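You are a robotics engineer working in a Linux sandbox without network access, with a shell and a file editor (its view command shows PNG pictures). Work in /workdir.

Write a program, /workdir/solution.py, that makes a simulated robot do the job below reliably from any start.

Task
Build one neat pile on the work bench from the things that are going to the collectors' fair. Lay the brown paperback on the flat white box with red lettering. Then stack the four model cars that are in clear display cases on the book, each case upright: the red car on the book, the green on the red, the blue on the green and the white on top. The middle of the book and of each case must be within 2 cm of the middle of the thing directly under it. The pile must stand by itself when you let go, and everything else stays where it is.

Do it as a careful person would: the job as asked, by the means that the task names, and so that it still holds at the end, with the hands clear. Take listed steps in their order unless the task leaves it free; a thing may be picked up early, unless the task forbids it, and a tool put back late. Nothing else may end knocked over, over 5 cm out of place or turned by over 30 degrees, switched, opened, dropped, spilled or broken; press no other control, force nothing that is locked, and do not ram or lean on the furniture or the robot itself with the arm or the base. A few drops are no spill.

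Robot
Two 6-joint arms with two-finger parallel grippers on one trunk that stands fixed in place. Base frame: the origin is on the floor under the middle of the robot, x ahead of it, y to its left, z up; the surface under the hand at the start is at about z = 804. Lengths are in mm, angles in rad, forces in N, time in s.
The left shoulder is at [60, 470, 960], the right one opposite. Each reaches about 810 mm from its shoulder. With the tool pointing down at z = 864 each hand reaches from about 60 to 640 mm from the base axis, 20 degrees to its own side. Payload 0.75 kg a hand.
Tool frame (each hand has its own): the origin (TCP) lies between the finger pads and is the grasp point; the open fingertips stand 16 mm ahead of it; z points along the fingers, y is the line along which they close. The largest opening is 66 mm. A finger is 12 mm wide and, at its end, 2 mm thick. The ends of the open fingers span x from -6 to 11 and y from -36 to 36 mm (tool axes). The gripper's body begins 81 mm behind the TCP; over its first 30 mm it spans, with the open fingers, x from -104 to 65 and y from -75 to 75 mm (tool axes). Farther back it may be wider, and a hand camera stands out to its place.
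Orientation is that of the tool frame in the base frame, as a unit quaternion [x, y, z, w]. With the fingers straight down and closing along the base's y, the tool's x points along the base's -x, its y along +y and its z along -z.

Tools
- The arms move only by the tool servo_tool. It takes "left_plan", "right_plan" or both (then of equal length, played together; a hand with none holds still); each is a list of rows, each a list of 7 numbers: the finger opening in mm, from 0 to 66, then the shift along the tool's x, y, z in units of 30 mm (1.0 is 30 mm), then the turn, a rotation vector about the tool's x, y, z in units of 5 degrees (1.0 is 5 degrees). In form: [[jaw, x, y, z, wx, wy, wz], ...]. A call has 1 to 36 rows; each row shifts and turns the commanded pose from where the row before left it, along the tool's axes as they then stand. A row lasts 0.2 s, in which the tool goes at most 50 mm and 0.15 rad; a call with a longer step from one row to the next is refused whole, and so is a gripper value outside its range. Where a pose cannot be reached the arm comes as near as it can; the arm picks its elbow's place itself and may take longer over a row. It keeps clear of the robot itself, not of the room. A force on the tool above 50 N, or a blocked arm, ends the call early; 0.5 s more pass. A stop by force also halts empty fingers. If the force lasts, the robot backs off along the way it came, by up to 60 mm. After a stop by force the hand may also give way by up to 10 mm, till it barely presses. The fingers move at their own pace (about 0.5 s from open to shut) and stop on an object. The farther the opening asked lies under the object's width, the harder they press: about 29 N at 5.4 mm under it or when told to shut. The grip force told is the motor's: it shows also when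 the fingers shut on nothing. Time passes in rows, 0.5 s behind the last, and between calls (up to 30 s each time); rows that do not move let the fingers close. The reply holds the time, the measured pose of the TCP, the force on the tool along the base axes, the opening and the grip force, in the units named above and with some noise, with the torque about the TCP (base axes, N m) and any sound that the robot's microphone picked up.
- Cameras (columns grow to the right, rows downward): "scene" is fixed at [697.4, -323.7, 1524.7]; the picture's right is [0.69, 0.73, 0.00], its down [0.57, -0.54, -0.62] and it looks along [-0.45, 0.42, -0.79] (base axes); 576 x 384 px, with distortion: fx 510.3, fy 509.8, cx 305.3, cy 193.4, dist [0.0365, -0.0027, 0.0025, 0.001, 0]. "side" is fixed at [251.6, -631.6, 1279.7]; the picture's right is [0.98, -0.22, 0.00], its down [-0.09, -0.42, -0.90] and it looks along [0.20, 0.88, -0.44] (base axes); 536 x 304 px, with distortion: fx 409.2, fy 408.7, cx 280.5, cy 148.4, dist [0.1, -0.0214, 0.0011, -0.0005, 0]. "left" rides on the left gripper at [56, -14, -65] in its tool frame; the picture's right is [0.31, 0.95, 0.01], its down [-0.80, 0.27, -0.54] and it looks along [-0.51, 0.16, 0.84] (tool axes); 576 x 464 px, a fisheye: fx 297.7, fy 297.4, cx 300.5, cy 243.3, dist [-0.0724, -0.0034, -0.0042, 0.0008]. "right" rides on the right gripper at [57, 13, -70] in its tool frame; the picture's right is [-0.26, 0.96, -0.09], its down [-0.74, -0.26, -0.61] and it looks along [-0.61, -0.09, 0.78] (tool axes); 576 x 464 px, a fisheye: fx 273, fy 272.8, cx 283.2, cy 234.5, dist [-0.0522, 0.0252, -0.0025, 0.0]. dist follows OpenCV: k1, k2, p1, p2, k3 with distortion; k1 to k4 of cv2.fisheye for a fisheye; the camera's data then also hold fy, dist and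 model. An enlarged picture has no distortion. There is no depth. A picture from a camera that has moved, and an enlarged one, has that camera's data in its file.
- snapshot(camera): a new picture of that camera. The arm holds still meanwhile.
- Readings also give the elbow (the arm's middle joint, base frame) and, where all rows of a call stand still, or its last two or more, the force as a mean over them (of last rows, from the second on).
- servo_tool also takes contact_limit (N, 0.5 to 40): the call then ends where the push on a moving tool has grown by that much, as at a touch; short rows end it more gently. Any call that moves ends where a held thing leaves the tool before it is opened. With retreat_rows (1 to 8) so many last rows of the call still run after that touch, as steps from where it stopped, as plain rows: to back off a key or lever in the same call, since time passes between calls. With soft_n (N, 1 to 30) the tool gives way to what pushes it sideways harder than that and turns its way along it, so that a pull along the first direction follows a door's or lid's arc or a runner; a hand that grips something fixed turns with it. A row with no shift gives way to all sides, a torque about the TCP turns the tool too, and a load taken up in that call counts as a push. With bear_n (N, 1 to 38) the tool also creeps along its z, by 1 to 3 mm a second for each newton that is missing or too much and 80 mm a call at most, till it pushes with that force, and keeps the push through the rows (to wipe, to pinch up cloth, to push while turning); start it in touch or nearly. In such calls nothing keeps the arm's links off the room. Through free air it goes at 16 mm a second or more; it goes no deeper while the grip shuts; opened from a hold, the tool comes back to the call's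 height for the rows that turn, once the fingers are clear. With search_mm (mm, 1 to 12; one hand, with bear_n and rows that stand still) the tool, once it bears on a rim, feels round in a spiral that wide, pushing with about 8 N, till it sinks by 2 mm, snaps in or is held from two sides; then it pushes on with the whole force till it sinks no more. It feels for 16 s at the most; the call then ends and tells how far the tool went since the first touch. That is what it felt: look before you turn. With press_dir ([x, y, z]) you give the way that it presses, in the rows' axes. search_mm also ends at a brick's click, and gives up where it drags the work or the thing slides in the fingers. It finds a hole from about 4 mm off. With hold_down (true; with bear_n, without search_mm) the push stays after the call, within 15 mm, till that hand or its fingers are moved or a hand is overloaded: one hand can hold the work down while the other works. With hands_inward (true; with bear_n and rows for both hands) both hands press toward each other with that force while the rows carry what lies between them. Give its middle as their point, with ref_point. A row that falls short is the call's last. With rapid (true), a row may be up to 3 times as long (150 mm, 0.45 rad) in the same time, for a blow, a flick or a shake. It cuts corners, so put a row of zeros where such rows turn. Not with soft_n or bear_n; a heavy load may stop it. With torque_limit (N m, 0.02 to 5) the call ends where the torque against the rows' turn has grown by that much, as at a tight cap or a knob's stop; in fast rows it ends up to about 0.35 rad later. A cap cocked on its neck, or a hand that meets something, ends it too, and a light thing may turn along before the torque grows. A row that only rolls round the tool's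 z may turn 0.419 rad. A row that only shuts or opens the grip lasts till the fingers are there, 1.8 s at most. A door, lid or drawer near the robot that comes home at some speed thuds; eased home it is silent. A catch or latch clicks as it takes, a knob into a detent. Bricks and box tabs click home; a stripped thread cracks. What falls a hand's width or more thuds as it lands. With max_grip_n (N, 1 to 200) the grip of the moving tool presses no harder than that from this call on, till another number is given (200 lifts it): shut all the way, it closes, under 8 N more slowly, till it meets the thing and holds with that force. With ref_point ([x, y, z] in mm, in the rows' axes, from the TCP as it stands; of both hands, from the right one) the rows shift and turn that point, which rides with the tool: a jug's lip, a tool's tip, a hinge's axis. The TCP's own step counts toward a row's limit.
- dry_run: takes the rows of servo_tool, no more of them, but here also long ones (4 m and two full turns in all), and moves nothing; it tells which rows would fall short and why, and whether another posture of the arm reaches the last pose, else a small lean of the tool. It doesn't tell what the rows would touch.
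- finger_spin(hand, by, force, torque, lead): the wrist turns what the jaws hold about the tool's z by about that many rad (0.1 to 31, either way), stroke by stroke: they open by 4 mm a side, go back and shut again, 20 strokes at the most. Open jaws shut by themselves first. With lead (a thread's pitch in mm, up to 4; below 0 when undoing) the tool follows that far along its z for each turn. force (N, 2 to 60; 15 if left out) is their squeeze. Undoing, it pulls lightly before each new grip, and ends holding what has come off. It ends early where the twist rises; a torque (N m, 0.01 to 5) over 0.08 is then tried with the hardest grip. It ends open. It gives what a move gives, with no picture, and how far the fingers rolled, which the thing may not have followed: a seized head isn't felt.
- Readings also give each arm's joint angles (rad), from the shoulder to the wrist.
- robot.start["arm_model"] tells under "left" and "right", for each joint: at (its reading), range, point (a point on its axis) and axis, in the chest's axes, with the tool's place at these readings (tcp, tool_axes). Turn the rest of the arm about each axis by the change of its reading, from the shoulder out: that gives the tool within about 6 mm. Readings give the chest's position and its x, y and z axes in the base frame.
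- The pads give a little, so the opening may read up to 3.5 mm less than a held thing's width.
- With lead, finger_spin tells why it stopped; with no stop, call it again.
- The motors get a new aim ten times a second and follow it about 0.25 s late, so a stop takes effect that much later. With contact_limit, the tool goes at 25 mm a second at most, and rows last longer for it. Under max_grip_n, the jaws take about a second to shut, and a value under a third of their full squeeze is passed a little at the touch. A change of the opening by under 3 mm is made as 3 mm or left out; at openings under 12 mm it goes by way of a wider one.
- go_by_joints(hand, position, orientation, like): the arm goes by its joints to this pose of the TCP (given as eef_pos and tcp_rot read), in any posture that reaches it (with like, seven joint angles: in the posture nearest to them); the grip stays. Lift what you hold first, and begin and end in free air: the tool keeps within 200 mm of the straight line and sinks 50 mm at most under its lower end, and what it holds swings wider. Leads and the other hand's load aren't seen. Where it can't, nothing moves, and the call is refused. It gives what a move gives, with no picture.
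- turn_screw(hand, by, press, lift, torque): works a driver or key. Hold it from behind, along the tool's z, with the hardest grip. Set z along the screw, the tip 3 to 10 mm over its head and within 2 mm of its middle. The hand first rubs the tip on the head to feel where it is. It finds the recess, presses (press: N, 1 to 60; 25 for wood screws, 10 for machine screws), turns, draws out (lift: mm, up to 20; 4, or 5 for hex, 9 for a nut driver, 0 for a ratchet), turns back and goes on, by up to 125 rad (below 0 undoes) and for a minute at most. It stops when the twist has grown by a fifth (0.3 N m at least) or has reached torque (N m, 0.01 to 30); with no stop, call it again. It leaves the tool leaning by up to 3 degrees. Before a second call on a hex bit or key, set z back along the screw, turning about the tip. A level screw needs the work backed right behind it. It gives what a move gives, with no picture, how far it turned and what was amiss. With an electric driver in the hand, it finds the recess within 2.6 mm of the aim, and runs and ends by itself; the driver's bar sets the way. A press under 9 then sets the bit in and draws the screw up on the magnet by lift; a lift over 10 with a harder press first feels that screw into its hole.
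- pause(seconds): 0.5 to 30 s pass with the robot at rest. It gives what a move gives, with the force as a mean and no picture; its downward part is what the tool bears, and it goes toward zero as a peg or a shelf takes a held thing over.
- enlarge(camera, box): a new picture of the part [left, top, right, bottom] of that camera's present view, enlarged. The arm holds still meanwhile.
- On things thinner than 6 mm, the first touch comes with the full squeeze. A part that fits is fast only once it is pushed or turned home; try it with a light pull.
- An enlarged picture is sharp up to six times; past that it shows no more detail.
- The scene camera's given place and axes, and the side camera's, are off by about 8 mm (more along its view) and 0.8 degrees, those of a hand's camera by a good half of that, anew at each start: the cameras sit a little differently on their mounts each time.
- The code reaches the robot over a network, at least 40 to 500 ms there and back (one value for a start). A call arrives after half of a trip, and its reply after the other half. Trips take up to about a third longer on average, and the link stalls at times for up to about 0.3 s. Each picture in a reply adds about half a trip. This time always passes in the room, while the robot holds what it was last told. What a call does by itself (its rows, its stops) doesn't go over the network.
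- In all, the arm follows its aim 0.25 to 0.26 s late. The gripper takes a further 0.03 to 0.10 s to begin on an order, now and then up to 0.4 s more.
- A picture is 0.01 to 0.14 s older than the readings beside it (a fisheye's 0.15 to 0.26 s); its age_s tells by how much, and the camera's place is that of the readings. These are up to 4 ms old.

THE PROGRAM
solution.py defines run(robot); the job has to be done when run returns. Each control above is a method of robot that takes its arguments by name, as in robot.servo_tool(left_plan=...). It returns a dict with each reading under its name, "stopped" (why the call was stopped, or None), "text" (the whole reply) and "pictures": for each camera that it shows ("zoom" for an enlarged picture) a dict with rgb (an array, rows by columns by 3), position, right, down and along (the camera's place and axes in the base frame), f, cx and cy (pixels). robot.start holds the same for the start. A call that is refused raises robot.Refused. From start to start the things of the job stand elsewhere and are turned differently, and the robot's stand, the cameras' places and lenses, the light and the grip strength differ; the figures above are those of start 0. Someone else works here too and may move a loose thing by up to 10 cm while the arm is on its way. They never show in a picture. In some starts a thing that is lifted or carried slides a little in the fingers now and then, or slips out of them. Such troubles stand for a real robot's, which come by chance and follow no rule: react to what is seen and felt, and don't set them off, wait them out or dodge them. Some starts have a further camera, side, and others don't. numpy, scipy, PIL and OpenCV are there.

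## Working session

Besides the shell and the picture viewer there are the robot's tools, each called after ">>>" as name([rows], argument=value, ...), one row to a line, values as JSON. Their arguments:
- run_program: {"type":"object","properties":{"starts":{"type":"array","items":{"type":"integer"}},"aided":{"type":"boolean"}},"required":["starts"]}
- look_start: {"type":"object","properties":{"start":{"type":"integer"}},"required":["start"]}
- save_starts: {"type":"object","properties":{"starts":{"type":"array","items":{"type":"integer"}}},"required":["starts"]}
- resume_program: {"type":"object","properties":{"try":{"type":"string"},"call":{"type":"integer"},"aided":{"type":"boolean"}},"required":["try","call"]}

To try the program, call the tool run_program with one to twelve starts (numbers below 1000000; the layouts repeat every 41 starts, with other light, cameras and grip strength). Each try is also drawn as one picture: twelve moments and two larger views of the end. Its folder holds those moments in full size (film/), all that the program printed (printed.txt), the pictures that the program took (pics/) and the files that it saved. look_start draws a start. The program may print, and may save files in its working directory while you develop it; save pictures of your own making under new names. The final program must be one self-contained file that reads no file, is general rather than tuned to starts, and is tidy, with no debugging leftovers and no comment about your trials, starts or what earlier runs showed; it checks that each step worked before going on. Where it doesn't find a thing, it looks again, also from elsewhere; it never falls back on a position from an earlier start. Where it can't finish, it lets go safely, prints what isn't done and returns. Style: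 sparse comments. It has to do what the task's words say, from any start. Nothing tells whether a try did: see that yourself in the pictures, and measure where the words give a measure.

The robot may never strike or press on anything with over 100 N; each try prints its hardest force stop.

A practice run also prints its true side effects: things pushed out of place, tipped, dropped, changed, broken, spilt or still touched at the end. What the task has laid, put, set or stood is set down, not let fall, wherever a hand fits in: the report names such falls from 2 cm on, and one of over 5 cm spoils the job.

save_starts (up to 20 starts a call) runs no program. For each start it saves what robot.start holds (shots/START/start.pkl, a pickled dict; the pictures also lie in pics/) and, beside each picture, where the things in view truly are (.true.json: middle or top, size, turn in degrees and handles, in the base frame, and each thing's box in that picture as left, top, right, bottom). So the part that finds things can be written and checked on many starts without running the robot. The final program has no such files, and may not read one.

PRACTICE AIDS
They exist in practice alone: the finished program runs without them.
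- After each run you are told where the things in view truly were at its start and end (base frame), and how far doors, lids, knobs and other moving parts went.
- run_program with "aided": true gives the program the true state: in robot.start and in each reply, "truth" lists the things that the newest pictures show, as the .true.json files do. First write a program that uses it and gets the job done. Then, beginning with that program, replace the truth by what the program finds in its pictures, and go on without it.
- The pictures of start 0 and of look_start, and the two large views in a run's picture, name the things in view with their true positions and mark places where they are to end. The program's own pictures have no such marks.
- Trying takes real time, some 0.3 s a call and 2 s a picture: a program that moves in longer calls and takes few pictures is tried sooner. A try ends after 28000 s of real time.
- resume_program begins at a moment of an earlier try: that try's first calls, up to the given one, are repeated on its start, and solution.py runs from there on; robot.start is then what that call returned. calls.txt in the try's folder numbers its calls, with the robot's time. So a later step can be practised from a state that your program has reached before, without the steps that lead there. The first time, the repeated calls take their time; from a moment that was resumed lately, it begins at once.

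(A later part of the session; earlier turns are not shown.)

```bash
cd /workdir && cp dev/stub.py solution.py && cat solution.py && wc -l src/*.py && cat build.sh && cat src/a_geom.py src/d_arm.py
```

```text
import sys; sys.path.insert(0,'/workdir/dev')
import sol
from rec import Recorder
def run(robot):
    robot=sol.DBG['robot']=Recorder(robot)
    sol.run(robot)
   131 src/a_geom.py
   236 src/b_view.py
    66 src/c_edges.py
   295 src/d_arm.py
   326 src/e_things.py
   180 src/f_world.py
   387 src/g_plan.py
   113 src/h_eyes.py
   337 src/i_job.py
  2071 total
#!/bin/bash
cd /workdir; cat src/*.py dev/dbg.py > dev/sol.py; cat src/*.py | grep -v '# dbg$' > dev/final.py
"""Stacks the paperback and the four cased model cars on the flat white box."""
import collections
import contextlib
import copy
import functools
import itertools

import cv2
import numpy as np
from scipy import ndimage
from scipy.spatial import cKDTree
from scipy.spatial.transform import Rotation

HANDS = ("left", "right")
CARS = ("red", "green", "blue", "white")
PILE = ("box", "book") + CARS
UP = np.array([0.0, 0.0, 1.0])
DEG = np.pi / 180
CORNERS = np.array(list(itertools.product((-1.0, 1.0), repeat=3)))
BALL = np.r_[np.eye(3), -np.eye(3), CORNERS / np.sqrt(3)]


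class Retry(Exception):
    """A step did not work; the hand has to back off and the bench to be looked at again."""


# ---------------------------------------------------------------- geometry

def rx(a):
    c, s = np.cos(a), np.sin(a)
    return np.array([[1.0, 0, 0], [0, c, -s], [0, s, c]])


def ry(a):
    c, s = np.cos(a), np.sin(a)
    return np.array([[c, 0, s], [0, 1.0, 0], [-s, 0, c]])


def rz(a):
    c, s = np.cos(a), np.sin(a)
    return np.array([[c, -s, 0], [s, c, 0], [0, 0, 1.0]])


def exp_rot(w):
    return cv2.Rodrigues(np.asarray(w, float))[0]


def log_rot(rot):
    return Rotation.from_matrix(rot).as_rotvec()


def frame(rot=None, pos=(0, 0, 0)):
    pose = np.eye(4)
    if rot is not None:
        pose[:3, :3] = rot
    pose[:3, 3] = pos
    return pose


def inverse(pose):
    return frame(pose[:3, :3].T, -pose[:3, :3].T @ pose[:3, 3])


def apply(pose, points):
    return np.asarray(points, float) @ pose[:3, :3].T + pose[:3, 3]


def shifted(pose, shift):
    return frame(pose[:3, :3], pose[:3, 3] + shift)


def nudged(pose, delta):
    """Shifts by delta[:3] and turns about its own origin by delta[3:6], both in outer axes."""
    return frame(exp_rot(delta[3:6]) @ pose[:3, :3], pose[:3, 3] + delta[:3])


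def difference(a, b):
    return np.r_[b[:3, 3] - a[:3, 3], log_rot(b[:3, :3] @ a[:3, :3].T)]


def turned_about(pose, point, turn):
    rot = exp_rot(turn)
    return frame(rot @ pose[:3, :3], point + rot @ (pose[:3, 3] - point))


def unit(v):
    return v / np.maximum(np.linalg.norm(v, axis=-1, keepdims=True), 1e-9)


def ramp(value, low, high):
    return np.clip((value - low) / (high - low), 0, 1).astype(np.float32)


def lattice(half, step):
    return np.stack(np.meshgrid(*(np.linspace(-h, h, int(np.ceil(2 * h / step)) + 1) for h in half)), -1).reshape(-1, 3)


def skin(half, step):
    points = lattice(half, step)
    return points[np.any(np.abs(points) > np.array(half) - 0.1, 1)]


def yaw_of(pose):
    return np.arctan2(pose[1, 0], pose[0, 0])


def wrap(angle, period=2 * np.pi):
    return (angle + period / 2) % period - period / 2


def tool_rot(heading, lean=0.0, roll=0.0):
    """Fingers down, leaning toward the heading, rolled about their own axis."""
    return rz(heading) @ ry(np.pi - lean) @ rz(roll)


def least_squares(residuals, x, scale, rounds=6):
    """Gauss-Newton; residuals(x) gives (rows weighted robustly, plain rows). Returns x and its covariance."""
    x, scale = np.array(x, float), np.asarray(scale, float)
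    for _ in range(rounds):
        robust, plain = residuals(x)
        now = np.r_[robust, plain]
        jac = np.array([np.concatenate(residuals(x + 1e-3 * s)) - now for s in np.diag(scale)]).T * 1e3
        weight = np.r_[1 / (1 + (robust / 2) ** 2), np.ones(len(plain))]
        cov = np.linalg.inv(jac.T @ (jac * weight[:, None]) + 1e-6 * np.eye(len(x)))
        step = cov @ jac.T @ (now * weight)
        x -= step * scale
        if np.abs(step).max() < 2e-3:
            break
    return x, cov * np.outer(scale, scale)


# ---------------------------------------------------------------- arms

OPEN = 66.0
TIP = np.array([5.0, 0.0, 16.0])
JOINT_STIFFNESS = np.array([160, 180, 260, 85, 160, 20]) * 1e3


def between(a, b, share):
    return nudged(a, difference(a, b) * share)


def line(a, b, step):
    """Poses from a (left out) to b, eased at both ends and at most step mm apart."""
    gap = difference(a, b)
    count = int(np.ceil(1.5 * max(np.linalg.norm(gap[:3]), 260 * np.linalg.norm(gap[3:]), 1e-3) / step))
    return [nudged(a, gap * t * t * (3 - 2 * t)) for t in np.arange(1, count + 1) / count]


def call(arms, control, **arguments):
    try:
        reply = control(**arguments)
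        stopped = reply["stopped"]
        for arm in arms:
            arm.take(reply)
    except arms[0].robot.Refused as refusal:
        stopped = str(refusal)
    if stopped:
        for arm in arms:
            arm.aim = arm.chain(arm.read + arm.lag(arm.read, arm.side))[0]
        raise Retry(f"a move was stopped: {stopped}")


def play(arms, plans):
    """Plays each arm's rows, all together."""
    count = max(map(len, plans))
    plans = np.array([rows + [rows[-1][:1] + [0] * 6] * (count - len(rows)) for rows in plans])
    for part in np.array_split(plans, (count + 35) // 36, 1):
        call(arms, arms[0].robot.servo_tool, **{arm.hand + "_plan": rows.tolist() for arm, rows in zip(arms, part)})


class Arm:
    """One arm. Its poses are those of the true fingers: the read joint angles plus calibrated offsets."""

    def __init__(self, robot, hand):
        self.robot, self.hand = robot, hand
        model = robot.start["arm_model"][hand]
        point = np.array(model["point"])
        self.sign = np.sign(model["axis"][0][2])
        self.shoulder = point[1] + robot.start["chest position"]
        self.links = np.linalg.norm([point[3] - point[1], point[5] - point[3], model["tcp"] - point[5]], axis=1)
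        upper = (point[3] - point[1]) @ rz(self.sign * model["at"][0])
        self.bend = np.arctan2(upper[0], upper[2]) - model["at"][1]
        self.limits = np.delete(model["range"], 2, 0).T + [[0.1], [-0.1]]
        self.reach = self.links[0] + self.links[1] - 7
        self.offset, self.calibrated = np.zeros(6), np.zeros(6)
        self.side, self.trim = np.zeros(6), np.zeros(6)
        self.jaw, self.held, self.mount, self.way_out = OPEN, None, None, []
        self.take(robot.start)
        self.aim = self.chain(self.read)[0]

    def take(self, reply):
        self.reading = frame(Rotation.from_quat(reply[self.hand + "_tcp_rot"]).as_matrix(), reply[self.hand + "_eef_pos"])
        self.read = np.delete(reply[self.hand + "_joint angles"], 2)
        self.read += self.joint_step(self.read, difference(self.chain(self.read)[0], self.reading), 200)
        self.width = reply[self.hand + "_gripper_width"]

    @property
    def joints(self):
        return self.read + self.offset

    @property
    def pose(self):
        return self.chain(self.joints)[0]

    def chain(self, q):
        """The tool's pose, and each joint's axis and a point on it."""
        waist = rz(self.sign * q[0])
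        elbow = self.shoulder + (waist @ ry(q[1] + self.bend))[:, 2] * self.links[0]
        fore = waist @ ry(q[1] + q[2])
        wrist = elbow + fore[:, 2] * self.links[1]
        rolled = fore @ rz(self.sign * q[3])
        rot = rolled @ ry(q[4]) @ rz(self.sign * q[5])
        axes = np.array([self.sign * UP, waist[:, 1], waist[:, 1], self.sign * fore[:, 2], rolled[:, 1], self.sign * rot[:, 2]])
        points = np.array([self.shoulder, self.shoulder, elbow, wrist, wrist, wrist])
        return frame(rot, wrist + rot[:, 2] * self.links[2]), axes, points

    def joint_step(self, q, gap, damping):
        pose, axes, points = self.chain(q)
        jac = np.c_[np.cross(axes, pose[:3, 3] - points), 200 * axes]
        return np.linalg.solve(jac @ jac.T + damping ** 2 * np.eye(6), jac @ np.r_[gap[:3], 200 * gap[3:]])

    def span(self, pose):
        """The wrist's distance from the shoulder."""
        return np.linalg.norm(apply(pose, -self.links[2] * UP) - self.shoulder)

    def postures(self, pose):
        """The joint angles, well inside their limits, that put the tool at the pose."""
        upper, fore, hand = self.links
        wrist = pose[:3, 3] - pose[:3, 2] * hand - self.shoulder
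        span = np.linalg.norm(wrist)
        if not 180 < span < self.reach:
            return []
        waist, slope = np.arctan2(wrist[1], wrist[0]), np.arccos(wrist[2] / span)
        first = slope - np.arccos((upper ** 2 + span ** 2 - fore ** 2) / (2 * upper * span)) - self.bend
        second = slope + np.arccos((fore ** 2 + span ** 2 - upper ** 2) / (2 * fore * span))
        rot = (rz(waist) @ ry(second)).T @ pose[:3, :3]
        both = (np.array([self.sign * waist, first, second - first, self.sign * np.arctan2(s * rot[1, 2], s * rot[0, 2]),
                          s * np.arccos(np.clip(rot[2, 2], -1, 1)), self.sign * np.arctan2(s * rot[2, 1], -s * rot[2, 0])])
                for s in (1, -1))
        return [q for q in both if np.all((q > self.limits[0]) & (q < self.limits[1]))]

    def trace(self, q, poses):
        """The joint angles along the poses, or None where the arm cannot follow them smoothly."""
        path = []
        for pose in poses:
            near = [p for p in self.postures(pose) if np.abs(p - q).max() < 0.45]
            if not near:
                return None
            q = near[0]
            path.append(q)
        return path

    def lag(self, q, side, push=(0, 0, 0)):
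        """How far the motors' aim has to lie beyond the joints to overcome weight and friction, and to push with the fingertips."""
        pose, axes, points = self.chain(q)
        out = np.cross(axes[1], UP)
        elbow = (points[3] - points[2]) @ out / 300 + 0.147 * pose[:3, 2] @ out
        shoulder = elbow + 1.23 * (points[2] - points[1]) @ out / 300
        load = np.r_[0, -0.0147 * shoulder, -0.0049 * elbow, 0.0058 * axes[3:] @ np.cross(pose[:3, 2], UP)]
        load += np.cross(axes, apply(pose, TIP) - points) @ push / JOINT_STIFFNESS
        return load + side * (np.r_[0.0027, 0.0064, 0.0011 + 0.0041 * abs(elbow), 0.002, 0.002, 0.0028] + 0.55 * np.abs(load))

    def aim_for(self, q, last, push=(0, 0, 0)):
        share = np.minimum(np.abs(q - last) / 0.0015, 1)
        self.side += (np.sign(q - last) - self.side) * share
        q = q - self.offset
        return self.chain(q + self.lag(q, self.side, push) + self.trim)[0]

    def rows_to(self, aims, jaws):
        rows = []
        for aim, jaw in zip(aims, jaws):
            gap = difference(self.aim, aim)
            count = int(max(np.linalg.norm(gap[:3]) / 45, np.linalg.norm(gap[3:]) / 0.14)) + 1
            for _ in range(count):
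                step = inverse(self.aim) @ nudged(self.aim, gap / count)
                rows.append([float(jaw), *(step[:3, 3] / 30), *(log_rot(step[:3, :3]) / (5 * DEG))])
                self.aim = nudged(self.aim, gap / count)
        self.jaw = jaws[-1]
        return rows

    def aims_along(self, poses, pushes):
        path = self.trace(self.joints, poses)
        if path is None:
            raise Retry(f"the {self.hand} arm cannot follow its path")
        return [self.aim_for(*step) for step in zip(path, [self.joints] + path, pushes)]

    def follow(self, poses, jaws=None):
        aims = self.aims_along(poses, np.zeros((len(poses), 3)))
        play([self], [self.rows_to(aims, [self.jaw] * len(aims) if jaws is None else jaws)])

    def retrim(self):
        """In free air, takes what the lag's model missed into account from now on."""
        asked = self.read + self.lag(self.read, self.side) + self.trim
        self.trim = np.clip(self.trim + self.joint_step(asked, difference(self.chain(asked)[0], self.aim), 20), -0.03, 0.03)

    def move(self, goal, step=20, within=None):
        """Goes straight to the goal; with within, corrects until it is that near."""
        self.follow(line(self.pose, goal, step))
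        for _ in range(3 if within else 0):
            self.retrim()
            gap = difference(self.pose, goal)
            if np.linalg.norm(np.r_[gap[:3], 80 * gap[3:]]) < within:
                break
            self.follow([goal])

    def withdraw(self):
        """Goes through the poses of its way out, slowly to the first."""
        for step in [7] + [14] * len(self.way_out):
            if self.way_out:
                self.move(self.way_out.pop(0), step)

    def swing(self, q):
        """Goes to the posture by the joints."""
        self.trim = np.zeros(6)
        aim = self.aim_for(q, self.joints)
        call([self], self.robot.go_by_joints, hand=self.hand, position=aim[:3, 3].tolist(),
             orientation=Rotation.from_matrix(aim[:3, :3]).as_quat().tolist(), like=np.insert(q - self.offset, 2, 0).tolist())
        self.aim = aim

    def grip(self, jaw):
        play([self], [self.rows_to([self.aim] * 2, [jaw] * 2)])


class Clasp:
    """Both arms with a thing between one pad of each; grips are the hands' poses in the thing's axes."""

    SQUEEZE = 9.0

    def __init__(self, arms, grips):
        self.arms, self.grips = arms, grips

    @property
    def pose(self):
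        poses = [arm.pose @ inverse(grip) for arm, grip in zip(self.arms, self.grips)]
        return between(*poses, 0.5)

    @property
    def holds(self):
        now, meant = (np.linalg.norm(apply(a, TIP) - apply(b, TIP)) for a, b in ([arm.pose for arm in self.arms], self.grips))
        dbg("clasp", now - meant)  # dbg
        return now > meant - 7

    def follow(self, poses, shares):
        aims = []
        for arm, grip in zip(self.arms, self.grips):
            push = self.SQUEEZE * (unit(grip[:3, 2] * [1, 1, 0]) + 0.2 * UP)
            aims.append(arm.aims_along(np.array(poses) @ grip, [s * pose[:3, :3] @ push for s, pose in zip(shares, poses)]))
        play(self.arms, [arm.rows_to(part, [OPEN] * len(part)) for arm, part in zip(self.arms, aims)])

    def squeeze(self, start, end):
        self.follow([self.pose] * 5, np.linspace(start, end, 6)[1:])

    def move(self, goal, step):
        if not self.holds:
            raise Retry("the book is not between the fingers")
        poses = line(self.pose, goal, step)
        self.follow(poses, np.ones(len(poses)))


# ---------------------------------------------------------------- the hand's shape, in tool axes

def finger_outline(width):
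    edges = []
    for s in (1, -1):
        tip, outer, back, ridge, root = (np.array([x, s * (width / 2 + y), z]) for x, y, z in (
            (9.87, 0, 16.2), (9.87, 2.1, 16.2), (0.12, 0, 16.2), (18.1, 18.9, -23.9), (-18, 4.9, -35.5)))
        edges += [(outer, ridge, np.array([-1.0, -s, 0])), (tip, back, -UP), (back, root, np.array([1.0, s, 0]))]
    return Outline(edges, 1.5, 1.0)


def finger_sections(width, s, hollow=0.0):
    """The corners of a finger's cross-sections from the tip to the root, where its inner face lies back by hollow."""
    return np.array([[(x, s * (width / 2 + y), z) for x, y in ((low, inner), (high, inner), (high, outer), (low, outer))]
                     for z, low, high, inner, outer in ((16.2, -1, 11, 0, 2.5), (-40, -24, 23, hollow, 27),
                                                        (-55, -30, 26, hollow, 27), (-81, -18, 18, hollow, 27))])


def fit_mount(view, width):
    """The hand camera's pose against the fingers that it sees (the view is in tool axes), and its covariance."""
    ridges, shift = finger_outline(width), np.zeros(3)
    ridges.keep(ridges.edge % 3 == 0)
    for span, step, blur in ((18, 3, 5), (4, 1, 2)):
        grid = shift + np.array(list(itertools.product(np.arange(-span, span + 1, step), repeat=3)))
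        shift = grid[np.argmax(edge_merit(view, ridges, np.array([frame(pos=-g) for g in grid]), True, blur))]
    outline, delta, sigma = finger_outline(width), np.r_[shift, 0, 0, 0], np.repeat([5, 0.45 * DEG], 3)
    for reach in (14, 8, 5, 3, 3):
        view.pose = nudged(view.given, delta)
        pixels, normals = outline.in_picture(view, np.eye(4))
        offsets, weights = nearest_edges(view, pixels, normals, reach, True)

        def residuals(x):
            miss = np.sum((view.project(outline.points, nudged(view.given, x)) - pixels) * normals, 1) - offsets
            return miss * weights, x / sigma

        delta, cov = least_squares(residuals, delta, sigma)
    return nudged(view.given, delta), cov


def calibrate(scene, level, arms, mount_covs, sights):
    """Fits the scene camera's pose, the bench's height, the joint offsets and the mounts to the grain that
    the hands saw. sights holds (arm, read joints, ties, the scene camera's rays to the same spots)."""
    each = np.r_[np.array([1.0, 0.5, 0.5, 2.5, 2.0, 3.5]) * DEG, np.ones(6)]
    sigma = np.r_[[8] * 3, [0.8 * DEG] * 3, 8, each, each]
    roots = [np.linalg.cholesky(cov + np.diag(np.repeat([0.3, 0.02 * DEG], 3) ** 2)) for cov in mount_covs]

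    def of_arm(x, arm):
        i = arms.index(arm)
        part = x[7 + 12 * i:19 + 12 * i]
        return part[:6], nudged(arm.mount, roots[i] @ part[6:])

    def residuals(x):
        errors = []
        for arm, read, ties, rays in sights:
            offset, mount = of_arm(x, arm)
            spots = on_level(nudged(scene, x[:6]), rays, level + x[6])
            errors.append(0.4 * tie_errors(arm.chain(read + offset)[0] @ mount, ties, level + x[6], spots))
        return np.concatenate(errors), x / sigma

    x, _ = least_squares(residuals, np.zeros(len(sigma)), sigma, 25)
    for arm in arms:
        arm.calibrated, arm.mount = of_arm(x, arm)
        arm.offset = arm.calibrated.copy()
    return nudged(scene, x[:6]), level + x[6]
```

```bash
cd /workdir && cat src/f_world.py src/g_plan.py
```

```text
# ---------------------------------------------------------------- room to move

CLUTTER_HEIGHT = 57.0
PLATE_FRONT, PLATE_TOP = 150.0, 836.0
HAND_BLOCKS = (((-23, -75, -108), (21, 75, -81)), ((21, -16, -118), (65, 16, -92)), ((40, -26, -92), (66, 26, -58)),
               ((-36, -26, -150), (26, 26, -108)), ((-104, -26, -150), (-36, 26, -106)), ((-32, -32, -232), (32, 32, -150)))


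@functools.lru_cache(maxsize=None)
def hand_points(jaw):
    """Points on the hand's surface, each with the room that it needs."""
    parts = [skin(np.subtract(high, low) / 2, 16) + np.add(high, low) / 2 for low, high in HAND_BLOCKS]
    for s in (1, -1):
        sections = finger_sections(jaw, s)
        sections = np.concatenate([sections, (sections + np.roll(sections, 1, 1)) / 2], 1)
        parts += [np.linspace(a, b, n, endpoint=False).reshape(-1, 3) for a, b, n in zip(sections, sections[1:], (12, 2, 3))]
    points = np.concatenate(parts)
    return np.c_[points, np.interp(-points[:, 2], (10, 81, 200), (1.5, 6, 10))]


def load_points(thing, grip, room):
    """The same for a held thing; grip is the tool's pose in the thing's axes."""
    points = apply(inverse(grip), skin(thing.half, 16))
    return np.c_[points, np.full(len(points), room)]


def above(across, height):
    """Distance from a block, given the distance from its footprint and the height over its top."""
    return np.hypot(np.maximum(across, 0), np.maximum(height, 0)) + np.minimum(np.maximum(across, height), 0)


class World:
    """The things of the job, and the rest as blocks wherever the bench's bare wood was not seen."""

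    def __init__(self, bench, things, views, failed_grasps):
        self.bench, self.things, self.failed_grasps = bench, things, failed_grasps
        self.bare = self.seen = self.lids = 0
        self.slack = 0.0
        self.note(views)

    def note(self, views):
        grid = bench_grid(self.bench.level, 2)
        points, shape = grid.reshape(-1, 3), grid.shape[:2]
        book, under, beside = self.things.get("book"), 0, np.full(len(points), np.inf)
        if book:
            under = ((book.centre - points) @ book.pose[:3, 2] - book.half[2]) / max(book.pose[2, 2], 0.1)
            beside = book.distance(points + under[:, None] * UP)
        for view in views:
            pixels, ray = view.project(points), points - view.eye
            span = np.linalg.norm(ray, axis=1)
            good = view.sees(pixels) & (view.focal[0] / span > 0.5) & (-ray[:, 2] / span > 0.3)
            for thing in self.things.values():
                if not thing.cased or thing.top > self.bench.level + 60:
                    good &= ~thing.hides(view.eye, points)
            light, red, _ = view.sample(pixels, view.tint).T
            shadow = (beside < 25) & (light < -0.15) & (np.abs(red - 0.22) < 0.22)
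            self.bare, self.seen = self.bare + (good & (shadow | (view.sample(pixels, view.wood) > 0))), self.seen + good

        def stray_black(view):
            image = blackness(view)
            for known in self.things.values():
                cv2.fillConvexPoly(image, cv2.convexHull(np.round(view.project(known.corners)).astype(np.int32)), 0)
            return image

        lids = ndimage.binary_opening(blend(views, grid + 44 * UP, stray_black)[..., 0] > 0.3, np.ones((7, 7))).ravel()
        self.lids = self.lids | (lids & (len(views) > 8))
        for thing in self.things.values():
            self.bare[thing.distance(points + 6 * UP) < 5] += 100
        taken = (self.lids > 0) | (self.bare < np.maximum(np.clip(self.seen // 2, 1, 2), 0.36 * self.seen))
        height = np.where(taken & (self.bench.inset(points) > 6 + 70 * self.lids), CLUTTER_HEIGHT, 0)
        hidden = (beside < 4) & (self.seen == 0)
        height = np.where(beside < 4, np.minimum(height, under * ((under > 8) & ~hidden)), height)
        blocked = ndimage.binary_opening(height.reshape(shape) > 0, np.ones((4, 4)))
        patches = ndimage.label(ndimage.binary_dilation(blocked, iterations=3))[0] * blocked
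        blocked &= (np.bincount(patches.ravel()) > 65)[patches]
        outside, nearest = ndimage.distance_transform_edt(~blocked, 2, return_indices=True)
        self.across = np.where(blocked, 1 - ndimage.distance_transform_edt(blocked, 2), outside - 1)
        self.height = height.reshape(shape)[tuple(nearest)] + self.bench.level
        self.hidden = ndimage.distance_transform_edt(hidden.reshape(shape), 2)

    def having(self, *things, without=(), slack=None):
        """A variant of this world; with slack 1 the margins that a plan keeps in reserve are given up."""
        other = copy.copy(self)
        other.slack = self.slack if slack is None else slack
        other.things = {t.name: t for t in (*self.things.values(), *things) if t.name not in without}
        return other

    def cells(self, points):
        cells = np.clip((points[..., :2] - BENCH_CORNER) / 2 + 0.5, 0, np.subtract(self.across.shape, 1)).astype(int)
        return cells[..., 0], cells[..., 1]

    def doubt(self, points):
        """How deep the points reach into the part under the book that no picture showed."""
        return self.hidden[self.cells(points)].max()

    def clearance(self, points, without=()):
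        z, cells = points[..., 2], self.cells(points)
        room = [above(self.across[cells], z - self.height[cells]), above(-self.bench.inset(points) - 8, z - self.bench.level),
                above(points[..., 0] - PLATE_FRONT, z - PLATE_TOP)]
        return np.min(room + [thing.distance(points) for name, thing in self.things.items() if name not in without], 0)

    def gap(self, poses, points, without=()):
        """The least room to spare for the tool's points over the poses."""
        poses = np.reshape(poses, (-1, 4, 4))
        placed = points[:, :3] @ poses[:, :3, :3].transpose(0, 2, 1) + poses[:, None, :3, 3]
        return (self.clearance(placed, without) - points[:, 3]).min() + 3 * self.slack


def arm_gap(world, arm, q):
    """The hand's room to spare from its own arm and the robot's post, and the forearm's from the things."""
    pose, _, (shoulder, _, elbow, wrist, _, _) = arm.chain(q)
    points = apply(pose, hand_points(OPEN)[:, :3][hand_points(OPEN)[:, 2] > -151][::3])
    room = [world.clearance(np.linspace(wrist, elbow, 10)).min() - 52]
    for a, b, radius in ((elbow, wrist + 40 * unit(elbow - wrist), 30), (shoulder, elbow, 60),
                         (shoulder - 130 * UP, shoulder, 110), (800 * UP, 1600 * UP, 80)):
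        share = np.clip((points - a) @ (b - a) / np.sum((b - a) ** 2), 0, 1)
        room.append(np.linalg.norm(points - a - share[:, None] * (b - a), axis=1).min() - radius)
    return min(room) + 8 * world.slack


def end_posture(world, arm, q, poses):
    """The posture after going straight through the poses, or None if that comes too near to the arm's limits."""
    path, spare = arm.trace(q, poses[:1] + through(poses)), 1 - world.slack
    if path is None or np.abs(path)[:, 4].min() < 0.08 + 0.12 * spare:
        return None
    if np.any((path < arm.limits[0] + 0.1 * spare) | (path > arm.limits[1] - 0.1 * spare)):
        return None
    if max(map(arm.span, poses)) > arm.reach - 9 * spare:
        return None
    return path[-1] if all(arm_gap(world, arm, q) > 0 for q in path[::2] + path[-1:]) else None


def through(poses, step=25):
    """Evenly spaced poses along straight legs, the first left out."""
    out = []
    for a, b in zip(poses, poses[1:]):
        gap = difference(a, b)
        count = int(max(np.linalg.norm(gap[:3]), 200 * np.linalg.norm(gap[3:])) / step) + 1
        out += [nudged(a, gap * t) for t in np.arange(1, count + 1) / count]
    return out


def joint_route(world, arm, start, goal):
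    """Postures by which the empty hand gets to the goal well clear of everything, or None."""
    points = hand_points(OPEN)

    def room(a, b):
        path = np.linspace(a, b, int(np.abs(a - b).max() / 0.08) + 2)
        if min(arm_gap(world, arm, q) for q in path[1:]) < -9:
            return -np.inf
        return world.gap([arm.chain(q)[0] for q in path], points)

    wanted = min(25, room(start, start) - 3, room(goal, goal) - 3)
    if room(start, goal) > wanted:
        return [goal]
    rng = np.random.default_rng(0)
    vias = start + (goal - start) * rng.random((300, 1)) + rng.normal(size=(300, 6)) * [0.25, 0.25, 0.25, 0.5, 0.5, 0.5]
    vias = np.clip(vias - [0, 0.25, 0, 0, 0, 0], *arm.limits)
    for via in sorted(vias, key=lambda q: np.linalg.norm(q - start) + np.linalg.norm(q - goal)):
        if abs(via[4]) > 0.2 and arm.postures(arm.chain(via)[0]) and min(room(start, via), room(via, goal)) > wanted:
            return [via, goal]
    return None


def carry_route(world, arm, q, goal, points):
    """Straight legs from the posture to the goal that keep the load clear, or None."""
    start = arm.chain(q)[0]
    top = max(start[2, 3], goal[2, 3])
    for lift, early, pull in itertools.product((0, 35, 70), (0.35, 0.0), (0, 60)):
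        legs = [start]
        for share in (early, 1 - early):
            via = between(start, goal, share)
            inward = unit(arm.shoulder - via[:3, 3]) * [1, 1, 0]
            legs.append(shifted(via, (top + lift - via[2, 3]) * UP + pull * inward))
        legs.append(goal)
        if end_posture(world, arm, q, legs) is not None and world.gap(through(legs), points) > 0:
            return legs[1:]
    return None


# ---------------------------------------------------------------- planning

LEANS = (0, 15, 28, 39, 49, 58)

# A way in runs through hover, ready, inside, shut and lifted; a way down through above, down, released, out and away.
Way = collections.namedtuple("Way", "cost poses jaw thing")
Plan = collections.namedtuple("Plan", "cost arm grip posture way_in way_down partner", defaults=[None])


def backed(pose, distance):
    return shifted(pose, -distance * pose[:3, 2])


def tightness(gap):
    return np.inf if gap < 0 else max(0.0, 1 - gap / 10) ** 2 * 6


def grips_of(thing):
    """(cost, the shut hand's pose in the thing's axes): a case by its long sides, the book by its covers."""
    grips = []
    if thing.cased:
        for lean, heading, roll, along, depth in itertools.product(LEANS, (0, np.pi), (0, np.pi), (0, -14, 14, -28, 28), (31, 20)):
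            if lean or not roll:
                rot = tool_rot(heading, lean * DEG, roll)
                grips.append(((lean / 35) ** 2 + (along / 12) ** 2 + 5 * (depth < 25),
                              frame(rot, (along, 0, thing.half[2] - depth) - rot @ (TIP - 4 * UP))))
        return grips
    for heading, aside, depth, roll in itertools.product(np.arange(0, 360, 15) * DEG, range(-36, 37, 12), (22, 28, 35, 43), (-1, 1)):
        way, foot = rz(heading)[:, 0], rz(heading)[:, 1] * aside
        entry = np.min((thing.half + np.sign(way) * foot)[:2] / np.maximum(np.abs(way[:2]), 1e-6))
        tips, rot = foot + (depth - entry) * way, tool_rot(heading, np.pi / 2, roll * np.pi / 2)
        inside, twist = np.min((thing.half - np.abs(tips))[:2]), np.cross(tips, thing.pose[2, :3])[2]
        if inside > 15 and depth > entry / 4.1:
            grips.append(((aside / 18) ** 2 + (max(0, 35 - inside) / 6) ** 2 + (twist / 12) ** 2, frame(rot, tips - rot @ TIP)))
    return grips


def opened(book, grip, tilt, gap):
    """The open hand, tilted down, with its lower finger just under the book where the grip holds it;
    and the same hand drawn out from under the book."""
    way, upper = unit(grip[:3, 2] * [1, 1, 0]), np.sign(grip[2, 1])
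    rot = tool_rot(np.arctan2(way[1], way[0]), np.pi / 2 - tilt, upper * np.pi / 2)
    pose = frame(rot, apply(grip, TIP) - 20 * (1 - np.cos(tilt)) * way - rot @ (TIP - [0, upper * OPEN / 2, 0]))
    finger = apply(pose, np.linspace(*finger_sections(OPEN, -upper)[:2, :2], 29).reshape(-1, 3))
    under = finger[np.all(np.abs(finger[:, :2]) < book.half[:2] + 2, 1) | (np.arange(len(finger)) < 2)]
    pose = shifted(pose, -(under[:, 2].max() + book.half[2] + gap) * UP)
    return book.pose @ pose, book.pose @ shifted(pose, (np.ptp(under @ way) + 18) * (np.tan(tilt / 3) * UP - way))


def lifted(world, thing, pose):
    return shifted(pose, max(30, world.bench.level + CLUTTER_HEIGHT + 15 - thing.bottom) * UP)


def ways_in(world, arms, thing, grip):
    grasp, ways = thing.pose @ grip, []
    if thing.cased:
        ready = shifted(grasp, (thing.top + 16 - apply(grasp, TIP)[2]) * UP)
        if not any(arm.postures(grasp) and arm.postures(ready) for arm in arms):
            return []
        for jaw in (OPEN, 61.0, 57.0):
            points = hand_points(jaw)
            firm, loose = world.gap(grasp, points, CARS), world.gap(grasp, points, [thing.name])
            if firm > 0 and loose > -9:
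                ends = world.gap(grasp, points[points[:, 2] > 15], [thing.name])
                cost = tightness(2 * firm) + tightness(ends + 2.5) * 2 + max(0, -loose) + (OPEN - jaw) / 4
                ways.append(Way(cost, [backed(ready, 50), ready, grasp, grasp, lifted(world, thing, grasp)], jaw, thing))
            if loose > 6:
                break
        return sorted(ways, key=lambda way: way.cost)[:1]
    for tilt in (6, 12, 18, 25, 32, 39):
        inside, ready = opened(thing, grip, tilt * DEG, 5)
        if any(arm.postures(inside) and arm.postures(ready) for arm in arms):
            hover = shifted(ready, 90 * UP - 20 * unit(ready[:3, 2] * [1, 1, 0]))
            gap = world.gap([inside, between(inside, ready, 0.5), ready, between(ready, hover, 0.4)], hand_points(OPEN), ["book"])
            shut = pivoted(thing, grip, min(0.6 * tilt + 4, 22) * DEG, thing)
            gap = min(gap, world.gap(shut, hand_points(22.0), ["book"]))
            cost = tightness(gap + 2) + (tilt / 20) ** 2 + world.doubt(apply(grasp, TIP)) / 5
            ways.append(Way(cost, [hover, ready, inside, shut, lifted(world, thing, shut)], OPEN, thing))
            if gap > 8:
                break
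    return ways


def far_side(thing, tool):
    """The outward normal of the thing's side that the tool points to."""
    return max((s * thing.pose[:3, i] for i in (0, 1) for s in (1, -1)), key=lambda v: v @ tool[:3, 2])


def pivoted(book, grip, angle, support):
    """The hand that holds its side of the book raised, while the far side rests on the support's edge."""
    outward, normal = far_side(support, book.pose @ grip), book.pose[:3, 2]
    reach = min(((thing.corners - book.centre) @ outward).max() for thing in (support, book))
    return turned_about(book.pose @ grip, book.centre + reach * outward - book.half[2] * normal, angle * np.cross(normal, outward))


def ways_down(world, arms, thing, grip, support):
    """Ways to set the thing down where its pose says, on the support or, without one, on the bench."""
    if thing.cased:
        down = thing.pose @ grip
        out = backed(down, min(75, (thing.top + 12 - apply(down, TIP)[2]) / max(0.1, -down[2, 2])))
        poses = [shifted(down, 28 * UP), down, down, out, shifted(backed(out, 30), 10 * UP)]
< truncated lines 282-315 >
...0.0 if way.thing.cased else 22.0), load_points(way.thing, grip, 8)]
    return carry_route(world, arm, q, way.poses[0], points)


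def all_ways_down(world, arms, thing, grip, goals, support):
    ways = (way._replace(cost=way.cost + extra) for extra, pose in goals for way in ways_down(world, arms, thing.at(pose), grip, support))
    return sorted((way for way in ways if way.cost < np.inf), key=lambda way: way.cost)


def plan_transfer(world, arms, thing, goals, support=None, best=None):
    """The cheapest plan to take the thing to one of the goals, which are (cost, pose); None if there is none."""
    least = min((extra for extra, _ in goals), default=np.inf)
    for cost, grip in sorted(grips_of(thing), key=lambda g: g[0]):
        cost += 8 * sum(np.linalg.norm(difference(thing.pose @ grip, pose) * [1, 1, 1, 60, 60, 60]) < 25 for pose in world.failed_grasps)
        budget = (best.cost - 1 if best else 1e3) - cost
        entries = [way for way in ways_in(world, arms, thing, grip) if way.cost + least < budget] if least < budget else []
        wanted = [goal for goal in goals if any(goal[0] + way.cost < budget for way in entries)]
        pairs = itertools.product(entries, all_ways_down(world, arms, thing, grip, wanted, support))
        for way_in, way_down in sorted(pairs, key=lambda pair: pair[0].cost + pair[1].cost):
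            for slack, arm in itertools.product((0, 0.7), arms):
                total, room = cost + way_in.cost + way_down.cost + 4 * slack, world.having(slack=max(slack, world.slack))
                for posture in arm.postures(way_in.poses[0]) if total < (best.cost if best else np.inf) else ():
                    q = end_posture(room, arm, posture, way_in.poses) if arm.postures(way_down.poses[0]) else None
                    if q is not None and route_down(room, arm, q, grip, way_down):
                        best = Plan(total, arm, grip, posture, way_in, way_down)
    return best


def plan_push(world, arms, book, shift, support=None):
    """The cheapest plan to slide the flat book with both fingertips, square to one of its sides; None if there is none."""
    way, best, beneath = unit(shift), None, ["book"] + ([support.name] if support else [])
    cover = apply(book.pose, lattice(book.half * [1, 1, 0], 12) + 4 * UP)
    room = [world.clearance(cover + step, beneath).min() for step in np.linspace(0 * shift, shift, 16)]
    if min(room) < min(room[0] - 1.5, 3):
        return None
    for lean, roll, jaw in itertools.product((35, 55, 15, -5, -25), (0, np.pi), (OPEN, 40.0, 20.0)):
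        rot = tool_rot(np.arctan2(way[1], way[0]), lean * DEG, roll)
        touch = frame(rot, book.centre - rot @ TIP)
        points = apply(touch, hand_points(jaw)[:, :3])
        touch = shifted(touch, ((book.corners @ way).min() - (points[points[:, 2] < book.top + 2] @ way).max()) * way)
        ready, end, out = (shifted(touch, step) for step in (-12 * way, shift, shift - 12 * way))
        poses = [shifted(ready, 80 * UP), ready, end, out, shifted(out, 80 * UP)]
        cost = tightness(2 * world.gap(through(poses), hand_points(jaw), ["book"])) + ((lean - 35) / 40) ** 2 + (OPEN - jaw) / 15
        for arm in arms:
            for posture in arm.postures(poses[0]) if cost < (best.cost if best else np.inf) else ():
                if end_posture(world, arm, posture, poses) is not None:
                    best = Plan(cost, arm, None, posture, Way(cost, poses, jaw, book), Way(0, [], jaw, book.at(shifted(book.pose, shift))))
    return best


def plan_clasp_side(world, arm, book, way, path):
    """One hand's part in carrying the book along the path; its lower pad bears on the book in that way (the book's axes)."""
    best = None
    for lean, upper in itertools.product((30, 20, 41, 52), (1, -1)):
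        rot = tool_rot(np.arctan2(way[1], way[0]), lean * DEG, upper * np.pi / 2)
        touch = frame(rot, 3 * UP - (book.half + 1) * way - rot @ [1, -upper * OPEN / 2, TIP[2]])
        ready, out = (pose @ shifted(touch, -12 * way) for pose in (path[0], path[-1]))
        poses = [shifted(ready, 70 * UP), ready, *(np.array(path[:1] + through(path)) @ touch), out, shifted(out, 70 * UP)]
        if not (arm.postures(ready) and arm.postures(out)) or max(map(arm.span, poses[2:-2])) > arm.reach - 16:
            continue
        cost = ((lean - 30) / 20) ** 2 + tightness(2 * world.gap(through(poses), hand_points(OPEN), ["book"]))
        for slack, posture in itertools.product((0, 0.7), arm.postures(poses[0])):
            total, room = cost + 4 * slack, world.having(slack=max(slack, world.slack))
            if total < (best.cost if best else np.inf) and end_posture(room, arm, posture, poses) is not None:
                best = Plan(total, arm, touch, posture, Way(0, poses[:3], OPEN, book), Way(0, poses[-3:], OPEN, book.at(path[-1])))
    return best


def clasp_path(world, book, goal):
    """Up, across and down again, clear of everything; None if the book has no room there."""
    points = load_points(book, np.eye(4), 12)
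    for lift in (52, 85):
        path = [book.pose, shifted(book.pose, (lift + max(0, goal[2, 3] - book.centre[2])) * UP), shifted(goal, lift * UP), goal]
        if world.gap(through(path[1:3]), points, ["book"]) > 0:
            return path
    return None


def plan_clasp(world, arms, book, goals, support):
    """The cheapest plan to carry the book between both hands' fingertips; None if there is none."""
    best = None
    for (extra, goal), axis, sign in itertools.product(sorted(goals, key=lambda goal: goal[0]), (0, 1), (1, -1)):
        way, footprint = sign * np.eye(3)[axis], apply(goal, lattice(book.half * [1, 1, 0], 12) + 4 * UP)
        cost = extra + 25 * (not book.level) + tightness(world.clearance(footprint, ["book", support.name]).min() - 3)
        if max(sign * book.pose[1, axis], sign * goal[1, axis]) > -0.3 or cost >= (best.cost if best else np.inf):
            continue
        path = clasp_path(world, book, goal)
        left = path and plan_clasp_side(world, arms[0], book, way, path)
        right = left and plan_clasp_side(world, arms[1], book, -way, path)
        if right and cost + left.cost + right.cost < (best.cost if best else np.inf):
            best = left._replace(cost=cost + left.cost + right.cost, partner=right)
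    return best


# ---------------------------------------------------------------- what to do next

def resting_on(thing, support, yaw):
    return frame(rz(yaw), (*support.centre[:2], support.centre[2] + support.half[2] + thing.half[2]))


def offset_on(thing, support):
    """How far the thing's middle is from the support's; infinite unless it lies flat on it."""
    miss = thing.centre - resting_on(thing, support, 0)[:3, 3]
    return np.hypot(*miss[:2]) if thing.level and abs(miss[2]) < 8 else np.inf


def pile_count(things):
    """How many things of the pile, from the box up, are in their places."""
    for count, name in enumerate(PILE):
        if name not in things or (count and offset_on(things[name], things[PILE[count - 1]]) > 16.5):
            return count
    return len(PILE)


def reach_table(arms, poses):
    """For each pose of a case: at which of the leans each arm's wrist gets to it, from one end or the other."""
    poses, leans, table = np.reshape(poses, (-1, 4, 4)), np.outer((1, -1), LEANS).ravel() * DEG, []
    for arm in arms:
        wrists = (arm.links[2] + 12) * np.c_[np.sin(leans), 0 * leans, np.cos(leans)] + 25 * UP
        span = np.linalg.norm(wrists @ poses[:, :3, :3].transpose(0, 2, 1) + poses[:, None, :3, 3] - arm.shoulder, axis=2)
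        table.append(((span > 230) & (span < arm.reach - 12)).reshape(len(poses), 2, -1).any(1))
    return np.concatenate(table, 1)


def pile_goals(world, arms, thing, support):
    """Poses on the support, the neatest cheapest. The lowest case sets the way that all of them face."""
    goals = []
    for turn in range(0, 360, 30):
        pose = resting_on(thing, support, yaw_of(support.pose) + turn * DEG)
        cost = (25 if support.cased else 5) * (turn % 180 > 0) + 9 * (turn % 90 > 0)
        for level, name in enumerate(CARS[1:] if thing.name == CARS[0] else (), 1):
            there = reach_table(arms, shifted(pose, 2 * level * thing.half[2] * UP))
            here = reach_table(arms, world.things[name].pose) if name in world.things else there
            cost += 30 * (not there.any()) + 2 * (not (here & there).any())
        goals.append((cost, pose))
    least = min(cost for cost, _ in goals)
    return [(cost - least, pose) for cost, pose in goals]


def bench_goals(world, arms, case, keep_clear=None, onward=None):
    """Free places on the bench for the case; with onward, only those from which it can go on to that pose."""
    level = world.bench.level
    poses = np.array([frame(rz(yaw * DEG), (x, y, level + case.half[2]))
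                      for x, y, yaw in itertools.product(range(270, 560, 28), range(-364, 365, 28), range(0, 180, 45))])
    points = lattice(case.half * [1, 1, 0], 26) @ poses[:, :3, :3].transpose(0, 2, 1) + poses[:, None, :3, 3] + 6 * UP
    free = (world.clearance(points, [case.name]).min(1) > 28) & (world.bench.inset(points).min(1) > 15)
    if "box" in world.things:
        free &= np.linalg.norm((points - world.things["box"].centre)[..., :2], axis=2).min(1) > 135
    if keep_clear is not None:
        free &= cKDTree(keep_clear).query(points)[0].min(1) > 45
    table = reach_table(arms, poses)
    free &= (table & reach_table(arms, case.pose)).any(1) | (not case.level)
    if onward is not None:
        free &= (table & reach_table(arms, onward)).any(1)
    poses, goals = poses[free], []
    cost = np.linalg.norm(poses[:, :3, 3] - case.centre, axis=1) / 150 - table[free].mean(1) * 4
    for i in np.argsort(cost):
        if len(goals) < 16 and all(np.abs(poses[i] - pose)[:2] @ [40, 40, 0, 1] @ [1, 1] > 70 for _, pose in goals):
            goals += [(cost[i] - cost.min(), poses[i] @ frame(rz(turn))) for turn in (0, np.pi)]
    return goals


def swept(plans):
    """Points of the hand and of the things where the plans bring them."""
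    points = []
    for plan in plans + [plan.partner for plan in plans if plan.partner]:
        start, end = plan.way_in.thing, plan.way_down.thing
        points += [apply(pose, hand_points(OPEN)[::2, :3]) for pose in plan.way_in.poses + plan.way_down.poses]
        points += [end.at(pose).surface for pose in (through([start.pose, end.pose]) if plan.grip is None else [end.pose])]
    return np.concatenate(points)


def plans_for_book(world, arms, book, box):
    """The steps that bring the book onto the box; one that lies on the bench may have to be slid into the open first."""
    goals = pile_goals(world, arms, book, box)
    on_bench = book.level and book.bottom < world.bench.level + 8
    plan = (not on_bench and plan_transfer(world, arms, book, goals, box)) or plan_clasp(world, arms, book, goals, box)
    shifts = [length * book.pose[:3, axis] * [1, 1, 0] for length in (25, -25, 60, -60, 110, -110, 170, -170) for axis in (0, 1)]
    for shift in shifts if on_bench and not plan else ():
        moved = book.at(shifted(book.pose, shift))
        first = world.bench.inset(moved.centre) > 30 and plan_push(world, arms, book, shift)
        second = first and plan_clasp(world.having(moved), arms, moved, goals, box)
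        if second:
            return [first, second]
    return [plan] if plan else []


def plans_to_pile(world, arms, thing, support):
    """The steps that bring the thing onto the support, with everything else left where it is."""
    if not thing.cased:
        return plans_for_book(world, arms, thing, support)
    goals = pile_goals(world, arms, thing, support)
    direct = plan_transfer(world, arms, thing, goals, support)
    if not direct or direct.way_down.cost > 12:
        spots = bench_goals(world, arms, thing, onward=min(goals, key=lambda goal: goal[0])[1])
        for _ in range(3):
            first = plan_transfer(world, arms, thing, spots)
            if not first:
                break
            moved = first.way_down.thing
            second = plan_transfer(world.having(moved), arms, moved, goals, support)
            if second and (not direct or second.cost + 6 < direct.cost):
                return [first, second]
            spots = [spot for spot in spots if np.linalg.norm(spot[1][:3, 3] - moved.centre) > 1]
    return [direct] if direct else []


def hemmed_in(world, arms, book):
    """A case that could hardly be taken any more with the book there and the pile grown on it, or None."""
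    world, below = world.having(book), book
    for case in [world.things[name] for name in CARS if name in world.things]:
        if book.distance(case.centre) < 130:
            plan = plan_transfer(world, arms, case, bench_goals(world, arms, case))
            if not plan or plan.cost - plan.way_down.cost > 8:
                return case
        below = case.at(resting_on(case, below, yaw_of(book.pose)))
        world = world.having(below)
    return None


def next_plan(world, arms, may_centre):
    things, count = world.things, pile_count(world.things)
    book, box = things["book"], things["box"]
    strays = [things[name] for name in PILE[max(count + 1, 2):] if name in things and things[name].bottom > world.bench.level + 10]
    if strays:
        case = max(strays, key=lambda thing: thing.top)
        return plan_transfer(world, arms, case, bench_goals(world, arms, case))
    if count < 3 and may_centre and offset_on(book, box) < 50:
        miss = (box.centre - book.centre) @ book.pose[:3, :2]
        for i in np.argsort(-np.abs(miss)):
            plan = abs(miss[i]) > 6.5 and plan_push(world, arms, book, miss[i] * book.pose[:3, i] * [1, 1, 0], box)
            if plan:
                return plan
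    thing, support = things[PILE[count]], things[PILE[count - 1]]
    plans = plans_to_pile(world, arms, thing, support)
    cost = max(plan.cost for plan in plans) if plans else np.inf
    loose = [name for name in PILE[count + 1:] if name in things and book.distance(things[name].surface).min() > 4]
    if cost > 12:
        easier = plans_to_pile(world.having(without=loose), arms, thing, support)
        if easier:
            points = swept(easier)
            blockers = sorted((things[name].distance(points).min(), name) for name in loose)
            blockers = [things[name] for room, name in blockers if room < 12]
            for case in blockers if max(plan.cost for plan in easier) + 3 * len(blockers) < cost else ():
                plan = plan_transfer(world, arms, case, bench_goals(world, arms, case, points))
                if plan and plan.cost < cost - 4:
                    return plan
    case = hemmed_in(world, arms, plans[-1].way_down.thing) if plans and thing is book else None
    if case and case.name in loose:
        return plan_transfer(world, arms, case, bench_goals(world, arms, case, swept(plans))) or plans[0]
    return plans[0] if plans else None
```

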